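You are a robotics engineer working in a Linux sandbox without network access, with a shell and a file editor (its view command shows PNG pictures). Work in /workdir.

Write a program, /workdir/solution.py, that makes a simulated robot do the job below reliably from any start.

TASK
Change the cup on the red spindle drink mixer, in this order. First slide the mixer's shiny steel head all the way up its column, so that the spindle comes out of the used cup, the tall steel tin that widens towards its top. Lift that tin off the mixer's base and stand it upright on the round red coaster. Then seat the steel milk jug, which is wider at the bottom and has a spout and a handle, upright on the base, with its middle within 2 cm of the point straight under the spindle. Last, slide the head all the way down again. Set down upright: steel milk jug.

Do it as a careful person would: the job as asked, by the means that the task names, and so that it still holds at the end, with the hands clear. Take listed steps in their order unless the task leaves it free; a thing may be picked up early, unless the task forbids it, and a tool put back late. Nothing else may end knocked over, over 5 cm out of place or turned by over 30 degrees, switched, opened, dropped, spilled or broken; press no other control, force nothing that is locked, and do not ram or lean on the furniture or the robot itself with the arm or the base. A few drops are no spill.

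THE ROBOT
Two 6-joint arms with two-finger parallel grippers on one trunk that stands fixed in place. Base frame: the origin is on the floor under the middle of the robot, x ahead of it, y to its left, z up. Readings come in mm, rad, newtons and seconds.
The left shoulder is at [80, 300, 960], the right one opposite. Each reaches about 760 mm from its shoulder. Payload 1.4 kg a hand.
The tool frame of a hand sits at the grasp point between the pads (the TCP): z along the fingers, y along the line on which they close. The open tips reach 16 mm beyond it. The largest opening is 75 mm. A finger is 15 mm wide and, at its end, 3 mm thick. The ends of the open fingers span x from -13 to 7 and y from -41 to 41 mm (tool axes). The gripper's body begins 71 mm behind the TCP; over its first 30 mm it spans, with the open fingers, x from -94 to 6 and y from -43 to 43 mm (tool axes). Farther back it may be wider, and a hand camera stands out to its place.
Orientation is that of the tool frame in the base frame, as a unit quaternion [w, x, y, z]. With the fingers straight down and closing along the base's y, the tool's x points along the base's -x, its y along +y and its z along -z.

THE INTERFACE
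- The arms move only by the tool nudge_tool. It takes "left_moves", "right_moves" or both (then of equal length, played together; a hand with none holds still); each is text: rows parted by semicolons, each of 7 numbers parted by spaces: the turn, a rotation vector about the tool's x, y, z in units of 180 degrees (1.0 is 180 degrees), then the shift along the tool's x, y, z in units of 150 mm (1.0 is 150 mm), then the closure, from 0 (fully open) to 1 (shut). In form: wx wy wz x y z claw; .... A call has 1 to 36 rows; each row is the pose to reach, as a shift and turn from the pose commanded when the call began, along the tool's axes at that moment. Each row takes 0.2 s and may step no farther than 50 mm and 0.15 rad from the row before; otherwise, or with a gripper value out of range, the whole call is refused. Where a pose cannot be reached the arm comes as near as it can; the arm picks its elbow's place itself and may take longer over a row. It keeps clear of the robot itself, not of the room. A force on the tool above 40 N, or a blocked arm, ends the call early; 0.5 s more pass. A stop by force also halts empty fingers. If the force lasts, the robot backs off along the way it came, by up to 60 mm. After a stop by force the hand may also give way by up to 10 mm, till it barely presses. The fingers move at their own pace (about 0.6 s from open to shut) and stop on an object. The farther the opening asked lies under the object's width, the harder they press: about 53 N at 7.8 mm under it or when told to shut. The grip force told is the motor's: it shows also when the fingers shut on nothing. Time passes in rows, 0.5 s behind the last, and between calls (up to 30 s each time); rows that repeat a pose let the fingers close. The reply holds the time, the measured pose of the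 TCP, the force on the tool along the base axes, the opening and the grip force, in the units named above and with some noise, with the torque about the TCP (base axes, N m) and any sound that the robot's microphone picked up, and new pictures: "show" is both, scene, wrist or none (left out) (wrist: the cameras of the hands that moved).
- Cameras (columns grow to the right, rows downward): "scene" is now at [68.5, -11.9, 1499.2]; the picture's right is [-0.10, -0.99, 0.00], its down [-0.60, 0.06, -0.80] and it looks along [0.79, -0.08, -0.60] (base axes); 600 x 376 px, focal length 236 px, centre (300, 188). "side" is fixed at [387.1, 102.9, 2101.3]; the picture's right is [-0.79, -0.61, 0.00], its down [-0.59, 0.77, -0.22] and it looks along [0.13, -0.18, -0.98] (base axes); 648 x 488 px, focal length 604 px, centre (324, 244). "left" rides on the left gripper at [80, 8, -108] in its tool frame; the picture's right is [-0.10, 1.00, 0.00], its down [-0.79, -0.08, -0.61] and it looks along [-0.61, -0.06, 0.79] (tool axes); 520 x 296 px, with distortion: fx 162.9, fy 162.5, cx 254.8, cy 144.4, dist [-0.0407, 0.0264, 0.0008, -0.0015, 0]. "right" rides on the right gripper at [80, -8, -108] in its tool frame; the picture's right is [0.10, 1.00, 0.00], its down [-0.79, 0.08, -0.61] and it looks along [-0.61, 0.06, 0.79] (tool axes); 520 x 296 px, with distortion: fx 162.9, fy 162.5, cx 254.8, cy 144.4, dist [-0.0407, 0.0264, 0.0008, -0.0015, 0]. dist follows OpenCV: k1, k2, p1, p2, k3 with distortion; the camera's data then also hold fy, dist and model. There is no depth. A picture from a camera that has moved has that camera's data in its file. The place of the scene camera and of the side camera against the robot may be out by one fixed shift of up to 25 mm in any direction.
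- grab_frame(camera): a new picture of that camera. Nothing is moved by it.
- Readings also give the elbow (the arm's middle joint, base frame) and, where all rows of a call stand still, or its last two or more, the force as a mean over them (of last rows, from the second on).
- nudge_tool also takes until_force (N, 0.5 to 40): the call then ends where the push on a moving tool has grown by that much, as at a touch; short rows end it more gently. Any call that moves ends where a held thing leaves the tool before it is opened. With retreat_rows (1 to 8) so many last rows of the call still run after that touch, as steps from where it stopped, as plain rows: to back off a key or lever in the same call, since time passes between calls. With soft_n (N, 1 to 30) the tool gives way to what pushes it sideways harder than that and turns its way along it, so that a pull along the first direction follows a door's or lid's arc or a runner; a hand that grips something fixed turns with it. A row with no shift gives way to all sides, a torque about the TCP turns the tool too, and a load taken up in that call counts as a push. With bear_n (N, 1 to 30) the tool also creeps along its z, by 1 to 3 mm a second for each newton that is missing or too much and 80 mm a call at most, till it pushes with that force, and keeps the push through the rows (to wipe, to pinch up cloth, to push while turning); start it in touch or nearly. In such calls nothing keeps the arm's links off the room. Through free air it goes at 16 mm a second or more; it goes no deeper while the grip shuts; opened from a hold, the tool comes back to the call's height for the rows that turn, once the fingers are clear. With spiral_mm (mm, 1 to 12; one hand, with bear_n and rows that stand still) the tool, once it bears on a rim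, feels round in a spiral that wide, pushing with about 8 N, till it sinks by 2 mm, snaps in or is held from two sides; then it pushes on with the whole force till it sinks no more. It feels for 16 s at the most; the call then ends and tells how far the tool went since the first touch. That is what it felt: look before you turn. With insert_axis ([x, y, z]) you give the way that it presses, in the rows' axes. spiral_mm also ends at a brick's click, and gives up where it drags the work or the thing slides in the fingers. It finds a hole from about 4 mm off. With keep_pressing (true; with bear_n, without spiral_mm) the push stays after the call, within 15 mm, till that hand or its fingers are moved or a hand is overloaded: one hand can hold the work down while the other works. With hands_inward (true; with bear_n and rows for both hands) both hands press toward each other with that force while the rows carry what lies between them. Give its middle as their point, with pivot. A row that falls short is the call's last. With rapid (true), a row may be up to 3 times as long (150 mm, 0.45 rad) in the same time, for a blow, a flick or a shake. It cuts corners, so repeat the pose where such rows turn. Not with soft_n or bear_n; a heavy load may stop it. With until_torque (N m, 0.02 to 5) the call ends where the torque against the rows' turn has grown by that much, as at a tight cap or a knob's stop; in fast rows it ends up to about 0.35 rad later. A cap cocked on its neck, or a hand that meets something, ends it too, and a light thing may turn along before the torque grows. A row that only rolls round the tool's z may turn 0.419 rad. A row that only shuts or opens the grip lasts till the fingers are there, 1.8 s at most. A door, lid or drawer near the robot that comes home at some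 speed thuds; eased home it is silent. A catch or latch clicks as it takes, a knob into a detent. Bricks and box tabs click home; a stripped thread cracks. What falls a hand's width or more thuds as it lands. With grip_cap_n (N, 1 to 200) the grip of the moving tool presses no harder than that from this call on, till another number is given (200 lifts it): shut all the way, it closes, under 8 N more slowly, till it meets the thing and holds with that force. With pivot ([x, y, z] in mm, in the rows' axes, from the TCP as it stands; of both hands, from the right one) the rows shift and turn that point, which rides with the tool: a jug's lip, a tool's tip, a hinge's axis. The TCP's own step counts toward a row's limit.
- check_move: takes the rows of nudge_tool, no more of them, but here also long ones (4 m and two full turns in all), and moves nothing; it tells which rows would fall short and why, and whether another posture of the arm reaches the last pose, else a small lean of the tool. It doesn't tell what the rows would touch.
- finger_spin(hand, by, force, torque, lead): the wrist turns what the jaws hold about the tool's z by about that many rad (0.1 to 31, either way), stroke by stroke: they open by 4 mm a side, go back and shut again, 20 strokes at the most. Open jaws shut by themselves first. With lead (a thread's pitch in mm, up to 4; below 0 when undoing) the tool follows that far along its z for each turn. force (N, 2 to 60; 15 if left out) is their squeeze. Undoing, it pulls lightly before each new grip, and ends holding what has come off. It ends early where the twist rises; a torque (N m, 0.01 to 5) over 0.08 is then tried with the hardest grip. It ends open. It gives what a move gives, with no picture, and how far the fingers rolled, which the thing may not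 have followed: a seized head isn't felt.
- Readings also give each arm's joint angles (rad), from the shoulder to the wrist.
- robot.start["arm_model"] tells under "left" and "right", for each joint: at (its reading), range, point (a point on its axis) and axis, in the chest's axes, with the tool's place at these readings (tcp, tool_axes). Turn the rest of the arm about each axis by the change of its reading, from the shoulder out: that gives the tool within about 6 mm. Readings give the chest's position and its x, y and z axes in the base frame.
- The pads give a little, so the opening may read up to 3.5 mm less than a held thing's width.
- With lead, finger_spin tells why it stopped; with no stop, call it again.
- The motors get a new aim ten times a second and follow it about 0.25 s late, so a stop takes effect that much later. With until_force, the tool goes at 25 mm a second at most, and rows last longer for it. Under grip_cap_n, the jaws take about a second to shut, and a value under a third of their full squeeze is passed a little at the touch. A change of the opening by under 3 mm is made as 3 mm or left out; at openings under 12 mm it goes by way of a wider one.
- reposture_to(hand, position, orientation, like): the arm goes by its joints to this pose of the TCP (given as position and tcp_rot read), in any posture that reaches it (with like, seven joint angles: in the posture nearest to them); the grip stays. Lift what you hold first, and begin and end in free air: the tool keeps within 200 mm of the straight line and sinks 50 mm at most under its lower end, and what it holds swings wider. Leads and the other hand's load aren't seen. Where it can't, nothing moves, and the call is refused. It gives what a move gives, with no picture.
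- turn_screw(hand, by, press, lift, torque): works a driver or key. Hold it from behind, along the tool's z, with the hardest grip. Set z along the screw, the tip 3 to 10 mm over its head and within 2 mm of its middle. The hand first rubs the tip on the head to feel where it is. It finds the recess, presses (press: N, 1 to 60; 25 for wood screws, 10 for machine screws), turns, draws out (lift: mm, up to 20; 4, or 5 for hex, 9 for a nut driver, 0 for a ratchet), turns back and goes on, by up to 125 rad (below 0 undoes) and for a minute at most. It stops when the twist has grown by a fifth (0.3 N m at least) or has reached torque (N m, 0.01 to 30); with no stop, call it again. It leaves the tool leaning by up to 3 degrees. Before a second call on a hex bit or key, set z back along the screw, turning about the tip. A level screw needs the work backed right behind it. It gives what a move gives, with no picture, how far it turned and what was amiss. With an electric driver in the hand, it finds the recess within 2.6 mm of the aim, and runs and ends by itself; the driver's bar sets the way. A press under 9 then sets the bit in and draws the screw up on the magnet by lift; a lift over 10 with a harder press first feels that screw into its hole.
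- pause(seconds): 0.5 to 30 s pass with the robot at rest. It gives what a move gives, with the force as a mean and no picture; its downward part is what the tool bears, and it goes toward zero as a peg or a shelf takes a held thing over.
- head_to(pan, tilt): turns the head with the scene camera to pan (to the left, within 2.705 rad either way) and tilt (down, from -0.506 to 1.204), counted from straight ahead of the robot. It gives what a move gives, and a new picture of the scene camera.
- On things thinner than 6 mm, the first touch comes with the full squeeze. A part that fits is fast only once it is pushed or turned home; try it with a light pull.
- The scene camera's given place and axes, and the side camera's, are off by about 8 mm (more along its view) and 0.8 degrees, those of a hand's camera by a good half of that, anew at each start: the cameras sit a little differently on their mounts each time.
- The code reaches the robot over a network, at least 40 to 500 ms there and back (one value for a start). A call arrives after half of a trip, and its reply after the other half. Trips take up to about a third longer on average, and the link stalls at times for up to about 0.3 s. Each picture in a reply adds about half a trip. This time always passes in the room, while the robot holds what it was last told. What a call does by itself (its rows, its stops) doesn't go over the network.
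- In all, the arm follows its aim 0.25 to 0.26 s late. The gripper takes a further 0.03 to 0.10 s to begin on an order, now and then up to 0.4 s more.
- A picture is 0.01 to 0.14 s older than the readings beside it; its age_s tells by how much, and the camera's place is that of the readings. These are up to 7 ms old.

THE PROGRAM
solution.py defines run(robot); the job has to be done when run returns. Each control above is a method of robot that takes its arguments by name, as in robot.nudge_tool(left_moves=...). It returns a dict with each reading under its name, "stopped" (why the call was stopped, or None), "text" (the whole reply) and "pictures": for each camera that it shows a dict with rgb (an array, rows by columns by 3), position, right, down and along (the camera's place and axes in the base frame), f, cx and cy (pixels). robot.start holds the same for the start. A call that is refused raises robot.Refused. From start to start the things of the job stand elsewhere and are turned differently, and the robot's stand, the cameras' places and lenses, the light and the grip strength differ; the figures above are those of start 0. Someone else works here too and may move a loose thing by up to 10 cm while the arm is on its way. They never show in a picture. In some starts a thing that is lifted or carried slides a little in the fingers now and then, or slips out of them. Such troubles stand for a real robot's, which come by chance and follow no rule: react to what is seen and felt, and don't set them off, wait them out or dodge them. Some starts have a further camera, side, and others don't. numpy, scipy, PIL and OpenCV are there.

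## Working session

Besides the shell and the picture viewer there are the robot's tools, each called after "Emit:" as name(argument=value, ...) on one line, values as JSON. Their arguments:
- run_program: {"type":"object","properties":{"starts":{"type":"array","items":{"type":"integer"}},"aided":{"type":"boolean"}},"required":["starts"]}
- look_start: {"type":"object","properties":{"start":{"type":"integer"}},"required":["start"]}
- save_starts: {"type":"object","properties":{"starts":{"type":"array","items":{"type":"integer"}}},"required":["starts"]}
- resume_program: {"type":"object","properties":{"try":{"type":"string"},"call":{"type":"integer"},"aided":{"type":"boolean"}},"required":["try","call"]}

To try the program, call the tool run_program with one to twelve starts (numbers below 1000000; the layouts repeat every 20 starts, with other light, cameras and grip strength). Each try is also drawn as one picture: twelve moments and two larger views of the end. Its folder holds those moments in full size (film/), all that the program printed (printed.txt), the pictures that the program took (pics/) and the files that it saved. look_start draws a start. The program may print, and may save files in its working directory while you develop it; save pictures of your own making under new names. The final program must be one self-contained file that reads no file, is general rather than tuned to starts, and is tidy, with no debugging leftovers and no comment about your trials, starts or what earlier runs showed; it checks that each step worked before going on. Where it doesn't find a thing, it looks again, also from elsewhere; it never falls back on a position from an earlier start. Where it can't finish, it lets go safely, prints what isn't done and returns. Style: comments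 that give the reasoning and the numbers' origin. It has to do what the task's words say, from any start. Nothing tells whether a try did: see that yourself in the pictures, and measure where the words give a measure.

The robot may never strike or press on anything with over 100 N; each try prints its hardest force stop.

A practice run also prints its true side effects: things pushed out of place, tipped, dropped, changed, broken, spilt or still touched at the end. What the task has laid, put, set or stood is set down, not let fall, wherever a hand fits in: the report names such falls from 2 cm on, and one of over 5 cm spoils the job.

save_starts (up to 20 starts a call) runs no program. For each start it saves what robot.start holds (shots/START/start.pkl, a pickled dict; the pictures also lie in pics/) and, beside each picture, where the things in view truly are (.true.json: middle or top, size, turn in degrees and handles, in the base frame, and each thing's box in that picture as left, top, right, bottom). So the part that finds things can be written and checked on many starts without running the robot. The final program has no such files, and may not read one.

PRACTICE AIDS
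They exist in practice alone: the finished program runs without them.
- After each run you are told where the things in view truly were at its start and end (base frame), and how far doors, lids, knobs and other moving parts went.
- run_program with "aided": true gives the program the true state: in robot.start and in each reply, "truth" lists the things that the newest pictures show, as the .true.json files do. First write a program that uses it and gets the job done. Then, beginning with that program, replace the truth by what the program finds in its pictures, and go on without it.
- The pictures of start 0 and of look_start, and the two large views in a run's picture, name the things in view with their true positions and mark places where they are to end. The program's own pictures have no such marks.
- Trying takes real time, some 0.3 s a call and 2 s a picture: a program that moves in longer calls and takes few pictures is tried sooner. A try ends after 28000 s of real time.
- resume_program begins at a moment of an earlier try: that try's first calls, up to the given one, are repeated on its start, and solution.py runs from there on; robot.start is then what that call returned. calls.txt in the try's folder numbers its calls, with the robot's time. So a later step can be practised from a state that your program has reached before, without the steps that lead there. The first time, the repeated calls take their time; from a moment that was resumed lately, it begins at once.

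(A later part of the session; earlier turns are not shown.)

```bash
cd /workdir; ls; ls runs | tail -30; wc -l src/*
```

```text
__pycache__
dev
pics
runs
shots
solution.py
src
start0
024_start204
024_start205
024_start206
024_start207
024_start208
024_start209
024_start210
024_start211
025_start212
025_start213
025_start214
025_start215
025_start216
025_start217
025_start218
025_start219
025_start220
025_start221
026_start103
026_start118
026_start200
026_start202
026_start204
026_start210
026_start211
026_start213
026_start214
026_start216
026_start221
026_start85
   69 src/10_base.py
  131 src/20_view.py
  226 src/30_shapes.py
  284 src/40_arm.py
  227 src/50_bench.py
  332 src/60_plan.py
  157 src/70_lookout.py
  250 src/75_steps.py
   85 src/79_job.py
 1761 total
```

```bash
cd /workdir; cat src/10_base.py src/40_arm.py src/60_plan.py
```

```text
import copy

import cv2
import numpy as np
from scipy.optimize import least_squares
from scipy.sparse import coo_matrix
from scipy.sparse.csgraph import dijkstra
from scipy.spatial.transform import Rotation

UP = np.array([0.0, 0.0, 1.0])


def unit(v):
    v = np.asarray(v, float)
    return v / np.linalg.norm(v, axis=-1, keepdims=True)


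def turn(rotvec):
    return Rotation.from_rotvec(rotvec).as_matrix()


def turn_between(a, b):
    """Rotation vector (base axes) that takes orientation a to b."""
    return Rotation.from_matrix(b @ a.T).as_rotvec()


def heading(degrees):
    """Level unit vector, counted from straight ahead to the left."""
    a = np.radians(degrees)
    return np.stack([np.cos(a), np.sin(a), 0 * a], -1)


def spin(degrees):
    """Rotation about the plumb line; for an array of angles, one each."""
    return turn(np.radians(degrees)[..., None] * UP)


def flat(v):
    """Level length of a vector."""
    return np.hypot(v[..., 0], v[..., 1])


def bearing(v):
    return np.degrees(np.arctan2(v[..., 1], v[..., 0]))


def wrap(degrees):
    return (degrees + 180) % 360 - 180


def attitude(yaw, pitch, roll=0.0):
    """Tool axes for fingers that point along yaw and pitch degrees down.

    With no roll they close level and the hand's camera hangs underneath.
    """
    z = np.cos(np.radians(pitch)) * heading(yaw) - np.sin(np.radians(pitch)) * UP
    y = heading(yaw + 90)
    return np.column_stack([np.cross(y, z), y, z]) @ turn(UP * np.radians(roll))


def grid(*axes):
    """All combinations of the given values, one a row."""
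    return np.stack(np.meshgrid(*axes, indexing="ij"), -1).reshape(-1, len(axes)).astype(float)


def span(half, step):
    n = int(round(half / step))
    return np.arange(-n, n + 1) * float(step)



class Trouble(Exception):
    """A step did not work; the text says what was seen or felt."""


class Link:
    """The robot's controls, and the newest readings that came back."""

    def __init__(self, robot):
        self.robot = robot
        self.readings = dict(robot.start)

    def call(self, control, **arguments):
        try:
            reply = getattr(self.robot, control)(**arguments)
        except self.robot.Refused as refusal:
            raise Trouble(f"{control} was refused: {refusal}") from None
        self.readings.update(reply)
        return reply

    def picture(self, camera):
        return self.robot.grab_frame(camera=camera)["pictures"][camera]


class Chain:
    """Kinematics of one arm, in the poses that its readings give."""

    JOINTS = [0, 1, 3, 4, 5, 6]  # the third reading belongs to no joint
    STIFFNESS = np.array([80, 80, 80, 10, 10, 10]) * 1000.0  # N mm/rad, from lag against load

    def __init__(self, model, chest):
        self.rest = np.array(model["at"])[self.JOINTS]
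        self.low, self.high = np.array(model["range"])[self.JOINTS].T
        self.points = np.array(model["point"])[self.JOINTS] + chest
        self.axes = unit(np.array(model["axis"])[self.JOINTS])
        self.tcp = np.array(model["tcp"]) + chest
        self.tool = Rotation.from_matrix(np.array(model["tool_axes"]).T).as_matrix()

    def forward(self, q):
        """Place and axes of the tool, and the Jacobian (shift above turn)."""
        rot, shift, points, axes = np.eye(3), np.zeros(3), [], []
        for point, axis, joint in zip(self.points, self.axes, turn(self.axes * (q - self.rest)[:, None])):
            points.append(rot @ point + shift)
            axes.append(rot @ axis)
            shift = shift + rot @ (point - joint @ point)
            rot = rot @ joint
        tcp = rot @ self.tcp + shift
        return tcp, rot @ self.tool, np.vstack([np.cross(axes, tcp - points).T, np.transpose(axes)])

    def inverse(self, place, axes, q):
        """Joint angles near q for a pose, and by how many mm they miss it."""
        weights = np.array([1, 1, 1, 200, 200, 200])  # a turn counts as at a lever of 200 mm
        for _ in range(40):
            tcp, tool, jacobian = self.forward(q)
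            miss = np.r_[place - tcp, turn_between(tool, axes)] * weights
            if np.linalg.norm(miss) < 0.1:
                break
            jacobian = jacobian * weights[:, None]
            step = np.linalg.solve(jacobian.T @ jacobian + 100 * np.eye(6), jacobian.T @ miss)
            q = np.clip(q + step * min(1, 0.3 / (np.abs(step).max() + 1e-9)), self.low, self.high)
        return q, float(np.linalg.norm(miss))

    def leading(self, place, axes, force, q):
        """The command under which the soft joints rest at this pose and give this force."""
        if not np.any(force):
            return place, axes
        q, _ = self.inverse(place, axes, q)
        tcp, tool, jacobian = self.forward(q)
        ahead, turned, _ = self.forward(q + jacobian[:3].T @ force / self.STIFFNESS)
        return place + ahead - tcp, turned @ tool.T @ axes


class Arm:
    """One arm. It takes and gives poses as the bench has them: the readings, set right by its camera.

    The readings are out by up to 6 degrees, taken as a bend at the wrist,
    and by a shift. Both change with the posture, so each look renews them.
    """

    WRIST = np.array([-44.0, 0.0, -240.0])  # the wrist's pitch joint in tool axes
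    STRETCH = 516.0  # upper arm and forearm
    WIDEST = 75.0
    CRUISE = 1110.0  # at this height the fingers pass 40 mm over the tin on the base

    def __init__(self, link, name):
        self.link, self.name = link, name
        self.side = 1 if name == "left" else -1
        self.chain = Chain(link.readings["arm_model"][name], np.array(link.readings["chest position"]))
        self.shoulder = self.chain.points[0]
        self.parking = np.array([300.0, 380 * self.side, self.CRUISE])
        self.bend, self.shift, self.mounts = np.zeros(3), np.zeros(3), []
        self.sighted = False
        self.command = self.read()
        self.trim = np.zeros(6)
        self.claw = 0.0
        self.load = 0.0

    def reading(self, what):
        return self.link.readings[f"{self.name}_{what}"]

    def joints(self):
        return np.array(self.reading("joint angles"))[Chain.JOINTS]

    def read(self):
        w, *xyz = self.reading("tcp_rot")
        return np.array(self.reading("position"), float), Rotation.from_quat([*xyz, w]).as_matrix()

    def swing(self, wrist):
        """The arm's own axes: the base's, turned with the shoulder."""
        return spin(bearing(wrist - self.shoulder))

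    def bent(self, place, axes, sign):
        wrist = place + axes @ self.WRIST
        axes = turn(sign * self.swing(wrist) @ self.bend) @ axes
        return wrist - axes @ self.WRIST, axes

    def pose(self):
        place, axes = self.bent(*self.read(), 1)
        return place - self.shift, axes

    def as_read(self, place, axes):
        return self.bent(place + self.shift, axes, -1)

    def extension(self, place, axes):
        """For poses as read: from the shoulder's joint to the wrist's, and the wrist's turn aside and down (degrees).

        The lengths and the forearm's crank of 14 degrees are those of the arm model.
        """
        knuckle = place + axes @ np.array([-44.0, 0.0, -166.0]) - self.shoulder
        across = unit(np.cross(UP, knuckle))
        aside = (axes[..., 2] * across).sum(-1, keepdims=True)
        link = unit(axes[..., 2] - aside * across)
        wrist = knuckle - 74 * link - 20 * np.cross(across, UP) - 41 * UP
        down = np.arctan2((np.cross(wrist, link) * across).sum(-1), (wrist * link).sum(-1))
        down -= np.arccos(np.minimum(np.linalg.norm(wrist, axis=-1) / self.STRETCH, 1))
        return wrist, np.degrees(np.arcsin(aside[..., 0])), np.degrees(down) - 14

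    def slack(self, place, axes):
        """For poses (any number): the mm of reach to spare, or -inf where the wrist is near an end of its range."""
        wrist, aside, down = self.extension(*self.as_read(place, axes))
        return np.where((np.abs(aside) < 40) & (down < 78), self.STRETCH - np.linalg.norm(wrist, axis=-1), -np.inf)

    def reaches(self, place, axes):
        return self.slack(place, axes) > 12

    def play(self, commands):
        """One call through these commanded poses."""
        place, axes = self.command
        rows = []
        for p, a in commands:
            # A row out of reach would end the call and leave the commanded pose unknown.
            wrist = self.extension(p, a)[0]
            p = p - max(np.linalg.norm(wrist) - self.STRETCH + 3, 0) * unit(wrist)
            rows.append(np.r_[axes.T @ turn_between(axes, a) / np.pi, axes.T @ (p - place) / 150, self.claw])
        text = ";".join(" ".join(f"{v:.5f}" for v in row) for row in rows)
        reply = self.link.call("nudge_tool", **{f"{self.name}_moves": text})
        self.command = p, a
        if reply["stopped"] or "out of reach" in reply["text"]:
            self.command, self.trim = self.read(), np.zeros(6)
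            raise Trouble(f"the {self.name} arm was stopped: {reply['stopped'] or 'out of reach'}")

    def aim(self, place, axes):
        """The command for a pose, allowing for the load and the lag last seen."""
        place, axes = self.chain.leading(*self.as_read(place, axes), self.load * UP, self.joints())
        return place + self.trim[:3], turn(self.trim[3:]) @ axes

    def glide(self, commands, speed):
        """Straight on from command to command at a speed in mm/s, then a row at rest."""
        rows, (p0, a0) = [], self.command
        for p1, a1 in commands:
            w = turn_between(a0, a1)
            # A row takes 0.2 s; turns go at 1 rad for each 300 mm.
            n = int(max(np.linalg.norm(p1 - p0), 300 * np.linalg.norm(w)) / (0.2 * speed)) + 1
            rows += [(p0 + f * (p1 - p0), turn(f * w) @ a0) for f in np.arange(1, n + 1) / n]
            p0, a0 = p1, a1
        rows.append((p0, a0))
        for k in range(0, len(rows), 36):
            self.play(rows[k:k + 36])

    def move(self, *poses, speed=160, within=None):
        """Go through poses; with within (mm), take up the joints' lag at the last."""
        self.glide([self.aim(*pose) for pose in poses], speed)
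        if within is None:
            return
        for tries_left in range(4, -1, -1):
            place, axes = self.pose()
            miss = np.r_[poses[-1][0] - place, turn_between(axes, poses[-1][1])]
            off = np.linalg.norm(miss[:3])
            # Friction leaves the hand up to 25 mm off; what a few trims don't mend is an obstacle.
            if off > within + (8, 12, 16, 24, 32)[tries_left]:
                raise Trouble(f"the {self.name} hand is held up {off:.0f} mm from its aim")
            if not tries_left or (off < within and np.linalg.norm(miss[3:]) < 0.02):
                return
            limit = np.array([25, 25, 25, 0.1, 0.1, 0.1])
            self.trim = np.clip(self.trim + miss, -limit, limit)
            self.glide([self.aim(*poses[-1])], 60)

    def travel(self, *poses, **options):
        """A long move; the lag of the last one says nothing about it."""
        self.trim = np.zeros(6)
        self.move(*poses, **options)

    def park(self):
        """Beside the trunk, out of the head's view."""
        self.spread(self.WIDEST)
        self.travel((self.parking, attitude(20 * self.side, 55)))

    def face(self, place, yaw):
        """A look at a place from before and above, as near as shows the mixer's whole base."""
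        # Where the wrist can't turn so far aside, the look is taken more along the arm.
        for back, yaw in grid(range(170, 330, 10), np.linspace(yaw, bearing(place - self.shoulder), 5)):
            pose = (place - back * heading(yaw)) * (1, 1, 0) + self.CRUISE * UP, attitude(yaw, 50)
            if self.reaches(*pose):
                break
        self.spread(self.WIDEST)
        self.travel(pose)
        return self.look()

    def relax(self):
        """Command the pose that the hand has, so that it presses on nothing."""
        self.load, self.trim = 0.0, np.zeros(6)
        self.glide([self.read()], 100)

    def spread(self, opening):
        """The fingers go to this opening with the next move."""
        self.claw = max(1 - opening / self.WIDEST, 0)

    def grip(self, opening):
        """Open or shut at rest; gives the opening that results."""
        self.spread(opening)
        try:
            self.play([self.command] * 4)
        except Trouble:
            # A thing that settles between the pads can be taken for one that has left them.
            self.play([self.command] * 4)
        return self.reading("opening")

    def look(self, holding=None):
        """A picture from the hand. The room's plumb and level edges in it tell the hand's bend.

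        Holding gives points round a held thing, in tool axes, whose edges must not count in that.
        """
        view = View(self.link.picture(self.name))
        place, axes = self.read()
        if self.claw == 0:
            # The camera sits up to 15 mm from its given place; the fingers in its picture tell where.
            mount, score = search(lambda x, blur: FINGERS.fit(view, place - x @ axes.T, axes, blur),
                                  grid(span(12, 2), span(10, 2), span(16, 2)), (1, 1, 1), blur=1, starts=3)
            if score > 0.4:  # they score about 0.7
                self.mounts.append(mount)
        if self.mounts:
            view.eye = view.eye + axes @ np.median(self.mounts, 0)
        # The hand hides part of its own picture: two wedge fingers and the body behind them.
        gap = self.reading("opening") / 2
        parts = [grid((-94, 8), (-55, 55), (-130, -60))]
        for side in (-1, 1):
            parts.append(np.vstack([grid((-13, 7), (side * gap, side * (gap + 3)), (16,)),
                                    grid((-88, 7), (side * gap, side * (gap + 28)), (-60,))]))
        view = view.without(*[place + part @ axes.T for part in parts])
        room = view if holding is None else view.without(place + holding @ axes.T)
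        wrist = place + axes @ self.WRIST
        swing = self.swing(wrist)
        found = room.room_turn(-(self.bend + np.radians(grid(*[span(6, 2)] * 3))) @ swing.T)
        if found is not None and np.linalg.norm(found) < np.radians(12):
            self.bend = -swing.T @ found
        bend = turn(swing @ self.bend)
        view.eye, view.axes = wrist + bend @ (view.eye - wrist) - self.shift, view.axes @ bend.T
        return view

    def correct(self, view, shift):
        """Things showed this far from where the bench has them: that is the arm's own error."""
        self.shift, self.sighted = self.shift + shift, True
        view.eye = view.eye - shift

    def hulls(self):
        """Points round the shut hand, its camera's stalk, the wrist and the forearm."""
        place, axes = self.pose()
        cube, body = grid(*[(-45, 45)] * 3), grid((-94, 10), (-45, 45), (-71, -130))
        fingers = np.vstack([grid((-13, 7), (-8, 8), (16,)), body])
        stalk = grid((0, 100), 8 * self.side + np.array([-12, 12]), (-100, -130))
< truncated lines 351-419 >
... UP, r) for c, r in balls]

    def spindle_cost(self, bench, feet, yaws, opening):
        """Grows as the hand nears the raised spindle. The faces overstate the fingers by about 5 mm,
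        and the soft arm gives way to a brush of 12 more."""
        place, axes = self.pose(feet, yaws)
        points, radii = bench.overhead()
        near = flat(place - points[0]) < 200
        local = (points - place[near, None]) @ axes[near]
        local[..., 1] = np.abs(local[..., 1]) - opening / 2
        outside = (local @ self.FACES[:, :3].T - self.FACES[:, 3]).max(-1)
        between = np.minimum(-local[..., 1], local[..., 2] + 65)  # the room between the fingers ends at the body
        gap = np.full(len(feet), np.inf)
        gap[near] = (np.maximum(outside, between) - radii).min(-1)
        return np.where(gap > -17, np.maximum(6 - gap, 0) ** 2 / 10, np.inf)


class Pinch(Grasp):
    """On the tin's rim, since the tin is too wide for the jaws where the hand can get at it.

    The fingers point along the wall, on its left (side 1) or right (-1), one inside and one outside.
    """

    OPENING = 28.0
    HOLDS = 1, 18  # flat pads on the round wall read 2 to 14 mm; empty, under 1
    RISKS = {45: 1.0, 35: 1.05, 25: 1.2, 20: 2.0, 17: 4.0}  # shallow ones reach farther, but hold less wall
    SETTLES = 4, 2.5, 4, 2, 5, 0  # the spread of its hang

    def __init__(self, arm, side, pitch):
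        super().__init__(arm, TIN, pitch)
        self.cost += 60 * (side != arm.side)
        # A flat finger can lie along as much of the round wall as bulges by 4.6 mm; the steeper, the deeper it gets.
        slope = np.tan(np.radians(pitch))
        depth = min(np.sqrt(8 * 4.6 * TIN.rim) * slope, 26)
        self.axes = turn([-side * np.arctan2(TIN.rim - TIN.foot, TIN.height), 0, 0]) @ self.axes
        # The pads press on a triangle of wall. Its middle, a third of the way back from the tip,
        # has to lie where the wall runs along the fingers, or they squeeze the tin away.
        tip = np.array([depth / slope / 3, side * (TIN.radius(TIN.height - depth / 2) - 4), TIN.height - depth])
        self.offset = tip - self.axes @ np.array([5.0, 0.0, 16.0])
        self.entry, self.exit = (22, depth + 10), (22, depth + 12)


class Clasp(Grasp):
    """Round the jug's neck, which is 4 mm narrower than the open jaws. It hangs upright so."""

    OPENING = Arm.WIDEST
    HOLDS = 62, 74
    RISKS = {20: 1.0, 30: 1.05, 12: 1.1}
    SETTLES = 4, 1.5, 4, 1.5, 2, 8
    DEPTH = 19.0

    def __init__(self, arm, pitch):
        super().__init__(arm, JUG, pitch)
        # The pads' lower edge, 7 mm under the TCP, crosses the jug's widest line 20 mm behind the tips.
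        self.offset = np.array([2.0, 0, JUG.height - self.DEPTH + 7])
        # The fingers come along themselves, as a brush then only nudges the jug between them;
        # they leave upwards, where it is narrower.
        self.entry, self.exit = 42 * self.axes[::2, 2] * (1, -1), (4, self.DEPTH + 8)

    def handle_cost(self, handle):
        """The handle has to point along the fingers, either way, or it meets their tips."""
        apart = np.abs(wrap(2 * np.asarray(handle, float)) / 2)
        return np.where(apart <= 42, apart ** 2 / 10 + 500 * (apart > 35), np.inf)


def grasps(arm, vessel):
    if vessel is JUG:
        return [Clasp(arm, pitch) for pitch in Clasp.RISKS]
    return [Pinch(arm, side, pitch) for side in (1, -1) for pitch in Pinch.RISKS]


class Ways:
    """Where a grasp can take its vessel: a lattice of places on the counter and yaws of the hand.

    The vessel is carried low, so that it stays upright if it slips: each
    state has the least lift that clears what stands there, and lift costs.
    """

    STEP = 15
    YAWS = np.arange(-60, 61, 10)
    MARGIN = 18  # the arm's lag, and the doubt in where things stand
    HOVER = 20

    def __init__(self, grasp, bench, spare):
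        self.grasp, self.bench = grasp, bench
        vessel, relief, seat = grasp.vessel, bench.relief(without=grasp.vessel), bench.place[MIXER]
        xs, ys = (np.arange(low + (at - low) % self.STEP, high, self.STEP)
                  for low, high, at in ((380, 790, seat[0]), (-450, 460, seat[1])))
        self.shape = len(xs), len(ys), len(self.YAWS)
        states = grid(xs, ys, self.YAWS)
        self.feet, self.yaws = states * (1, 1, 0) + COUNTER * UP, states[:, 2]
        turned = spin(self.yaws)

        def needed(parts, margin=self.MARGIN):
            tops = [relief.highest(self.feet + turned @ low, r + margin) for low, r in parts]
            return np.max([np.where(top > 0, top - low[2], -np.inf) for top, (low, _) in zip(tops, parts)], 0)

        parts = [(z * UP, max(vessel.radius(z), vessel.radius(z + 45))) for z in (0, 45, 90)]
        if grasp.handle is not None:
            parts.append((63 * heading(grasp.handle) + 30 * UP, 12))
        hand, body = needed(grasp.parts()), needed(parts)
        under = flat(self.feet - seat) < vessel.reach + Head.AGITATOR + self.MARGIN + 1.5 * self.STEP
        # Under the spindle nothing can be lifted over. So that a vessel which stands close
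        # to the column can be drawn away from it, the margin gives way there, at a cost.
        cost = np.zeros(len(states))
        for margin in (6, -6, -18):
            tight = under & (body > BASE_HEIGHT)
            body, cost = np.where(tight, needed(parts, margin), body), cost + 20 * tight
        self.lift = np.maximum(np.maximum(hand, body), 0) + np.where(under, self.low_hover(vessel), self.HOVER)
        lifted = self.feet + self.lift[:, None] * UP
        # 10 mm more leave room for the command, which leads by the load.
        slack = grasp.arm.slack(*grasp.pose(lifted + 10 * UP, self.yaws)) - spare
        self.open = (slack > 0) & (~under | (self.lift <= BASE_HEIGHT + self.low_hover(vessel) + 1))
        cost += 1 + np.maximum(self.lift - self.HOVER, 0) / 5
        cost += grasp.spindle_cost(bench, lifted, self.yaws, np.mean(grasp.HOLDS))
        cost += relief.highest(self.feet, vessel.reach + 2 * self.MARGIN) > self.lift
        cost += 60 * ~relief.on_counter(self.feet, vessel.foot + 5)
        self.open &= np.isfinite(cost)
        cost *= grasp.risk

        # At an end of the way the hand has to come and go. A cramped place is a last resort.
        cramped, barred = (needed(grasp.parts() + grasp.parts(60, 30), margin) > -5 for margin in (self.MARGIN, 8))
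        self.awkward = 0.1 * (self.yaws - bearing(self.feet - grasp.arm.shoulder)) ** 2 + 5000 * cramped
        self.awkward += 30 * np.clip(15 - slack, 0, 15)  # the vessel may come to stand that far from its aim
        self.hand_fits = self.open & ~barred
        self.may_stand = self.hand_fits & (body < 0) & relief.on_counter(self.feet, vessel.foot + 15)
        self.may_stand &= relief.highest(self.feet, vessel.foot + 2 * self.MARGIN) == 0  # the foot may swing out

        index = np.arange(len(states)).reshape(self.shape)
        padded = np.pad(np.where(self.open.reshape(self.shape), index, -1), 1, constant_values=-1)
        starts, ends, costs = [], [], []
        for step in grid(*[(-1, 0, 1)] * 3).astype(int):
            end = padded[tuple(slice(1 + s, 1 + s + n) for s, n in zip(step, self.shape))].ravel()
            start = np.flatnonzero(self.open & (end >= 0) & step.any())
            starts.append(start)
            ends.append(end[start])
            costs.append(np.linalg.norm(step * (self.STEP, self.STEP, 10)) * (cost[start] + cost[end[start]]) / 2)
        self.edges = [np.concatenate(part) for part in (costs, starts, ends)]

    @staticmethod
    def low_hover(vessel):
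        """Under the raised spindle: a third of the gap between it and the rim."""
        return (Head.TIP + Head.TRAVEL - vessel.height) / 3

    def ends(self, places):
        """The states in which the hand can come and go at a place (or one for each yaw), and what that costs."""
        yaws = self.YAWS.astype(float)
        places = np.broadcast_to(places, (len(yaws), 3))
        states = np.argmin(flat(self.feet - places[:, None]), 1) + np.arange(len(yaws))
        cost = self.awkward[states] + 50 * self.grasp.spindle_cost(self.bench, places, yaws, self.grasp.OPENING)
        fits = self.hand_fits[states] & np.isfinite(cost)
        return states[fits], cost[fits]

    def nearest(self, place, yaw):
        """The open state next to a pose, or None if that is over two steps away."""
        off = np.where(self.open, np.hypot(flat(self.feet - place), self.yaws - yaw), np.inf)
        return np.argmin(off) if off.min() < 2 * self.STEP else None

    def costs(self, starts, before=0.0):
        """The least cost to each state from any of the starts, with what was spent before them; and the state it comes from."""
        n = len(self.feet)  # one more node, from which all starts are reached
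        entries = np.broadcast_to(before + 1, len(starts)), np.full(len(starts), n), starts
        costs, *nodes = map(np.concatenate, zip(self.edges, entries))
        costs, previous = dijkstra(coo_matrix((costs, nodes), shape=(n + 1, n + 1)), indices=n, return_predecessors=True)
        return costs[:n], previous

    def path(self, start, end):
        """From one (foot, yaw) to over another. Each state is as high as its neighbours need."""
        first, last = self.nearest(*start), self.nearest(*end)
        if first is None or last is None:
            raise Trouble("an end of the way is out of reach")
        states, previous = [last], self.costs([first])[1]
        while states[0] != first:
            if previous[states[0]] < 0:
                raise Trouble("the way is barred")
            states.insert(0, previous[states[0]])
        lifts = [self.lift[states[max(k - 1, 0):k + 2]].max() for k in range(len(states))]
        way = [start] + [(self.feet[s], self.yaws[s]) for s in states[1:-1]] + [end]
        return [(foot * (1, 1, 0) + (COUNTER + lift) * UP, yaw)
                for (foot, yaw), lift in zip(way, lifts * 2)]


class Plan:
    """The best next carry of a vessel: a grasp, the hand's yaw at both ends, and a stop.

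    Where no arm can do it well in one, the vessel is stood at a stop or two and taken anew; stop is None if
    this carry ends at the goal. Aside, the jug goes to a stop as far back as may be, out of the tin's way.
    """

    STOP = 1500  # the cost of one more grasp
    BACK = 30  # this far before the spindle, the jug's handle still clears the back of the counter

    def __init__(self, arms, bench, vessel, aside=False):
        self.arms, self.bench, self.vessel, self.aside = arms, bench, vessel, aside
        self.place, self.goal = bench.place[vessel], bench.place[GOALS[vessel]]
        self.cost, self.grasp = np.inf, None
        # An arm's error shrinks as it straightens, so where need be it is asked for more than it seems to have.
        for self.spare in (6, -6, -18):
            starts, onward = self.rough()
            for guess, *start in sorted(starts, key=lambda start: start[0]):
                if guess <= self.cost + 300:
                    self.work_out(*start, onward)
            if self.grasp is not None:
                return

    def stop_cost(self, ways, rest, aside):
        """For each state: what it costs to stand the vessel there, with the rest of its way."""
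        forward = np.maximum(self.goal[0] - self.BACK - ways.feet[:, 0], 0)
        return np.where(ways.may_stand, ways.awkward + rest + aside * 60 * forward, np.inf)

    def rough(self):
        """With the handle taking no room: the starts, each with a guess at its cost, and what
        the rest costs from a stop at each place, for each direction of the handle."""
        bench = self.bench.supposing(TIN, self.bench.place[COASTER]) if self.aside else self.bench
        choices = [Ways(grasp, bench, self.spare) for arm in self.arms for grasp in grasps(arm, self.vessel)]
        handles, yaws = np.arange(0, 360, 10), len(Ways.YAWS)
        onward = np.full((len(choices[0].feet) // yaws, len(handles)), np.inf)
        for aside in (False, self.aside):  # in one carry, then in two
            rest, starts = onward.min(1).repeat(yaws), []
            for ways in choices:
                grasp, after = ways.grasp, self.stop_cost(ways, rest, aside)
                if not aside:
                    ends, cost = ways.ends(self.goal)
                    after[ends] = cost
                ends = np.flatnonzero(np.isfinite(after))
                to_go = ways.costs(ends, after[ends])[0] + grasp.cost
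                cost = self.stop_cost(ways, to_go + self.STOP, False).reshape(-1, yaws, 1)
                onward = np.minimum(onward, (cost + grasp.handle_cost(handles - Ways.YAWS[:, None])).min(1))
                for start, first in zip(*ways.ends(self.place)):
                    first += grasp.handle_cost(bench.yaw[self.vessel] - ways.yaws[start])
                    if np.isfinite(first):
                        starts.append((first + to_go[start], first + grasp.cost, ways, ways.yaws[start]))
        return starts, onward

    def work_out(self, first, ways, yaw, onward):
        """Take up the best carry from one start, if it is better than that so far."""
        grasp, handle = ways.grasp, wrap(self.bench.yaw[self.vessel] - yaw)
        if self.vessel is JUG:
            ways = Ways(grasp.holding(np.r_[np.zeros(5), handle]), self.bench, self.spare)
        start = ways.nearest(self.place, yaw)
        if start is None or not ways.hand_fits[start]:
            return
        spent = ways.costs([start], first)[0]
        turned = np.round((handle + ways.yaws) / 10).astype(int) % onward.shape[1]
        after = self.stop_cost(ways, onward[np.arange(len(spent)) // len(Ways.YAWS), turned], self.aside)
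        ends, cost = ways.ends(ways.grasp.aim(self.goal, Ways.YAWS))
        if not self.aside:
            after[ends] = cost
        end = np.argmin(spent + after)
        if spent[end] + after[end] < self.cost:
            self.cost, self.spent = spent[end] + after[end], spent[end]
            self.grasp, self.yaw, self.end_yaw = grasp, yaw, ways.yaws[end]
            self.stop = ways.feet[end] if self.aside or end not in ends else None


def plan_carry(arms, bench, vessel):
    """The next carry towards a vessel's goal. The jug is set back first where
    that lowers the tin's way by more than it costs: lifted over it, a slip would tip the tin."""
    plan, jug = Plan(arms, bench, vessel), bench.place[JUG]
    if vessel is TIN and not bench.over_base(jug) and bench.from_seat(jug)[0] < -Plan.BACK - 10:
        aside = Plan(arms, bench, JUG, aside=True)
        if aside.grasp is not None:
            cleared = bench.supposing(JUG, aside.stop, aside.end_yaw - aside.yaw)
            # Most of that carry lies on the jug's own way, so as a rule only its grasp counts.
            if max(aside.spent, Plan.STOP / 2) + Plan(arms, cleared, TIN).cost < plan.cost:
                return aside
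    return plan
```

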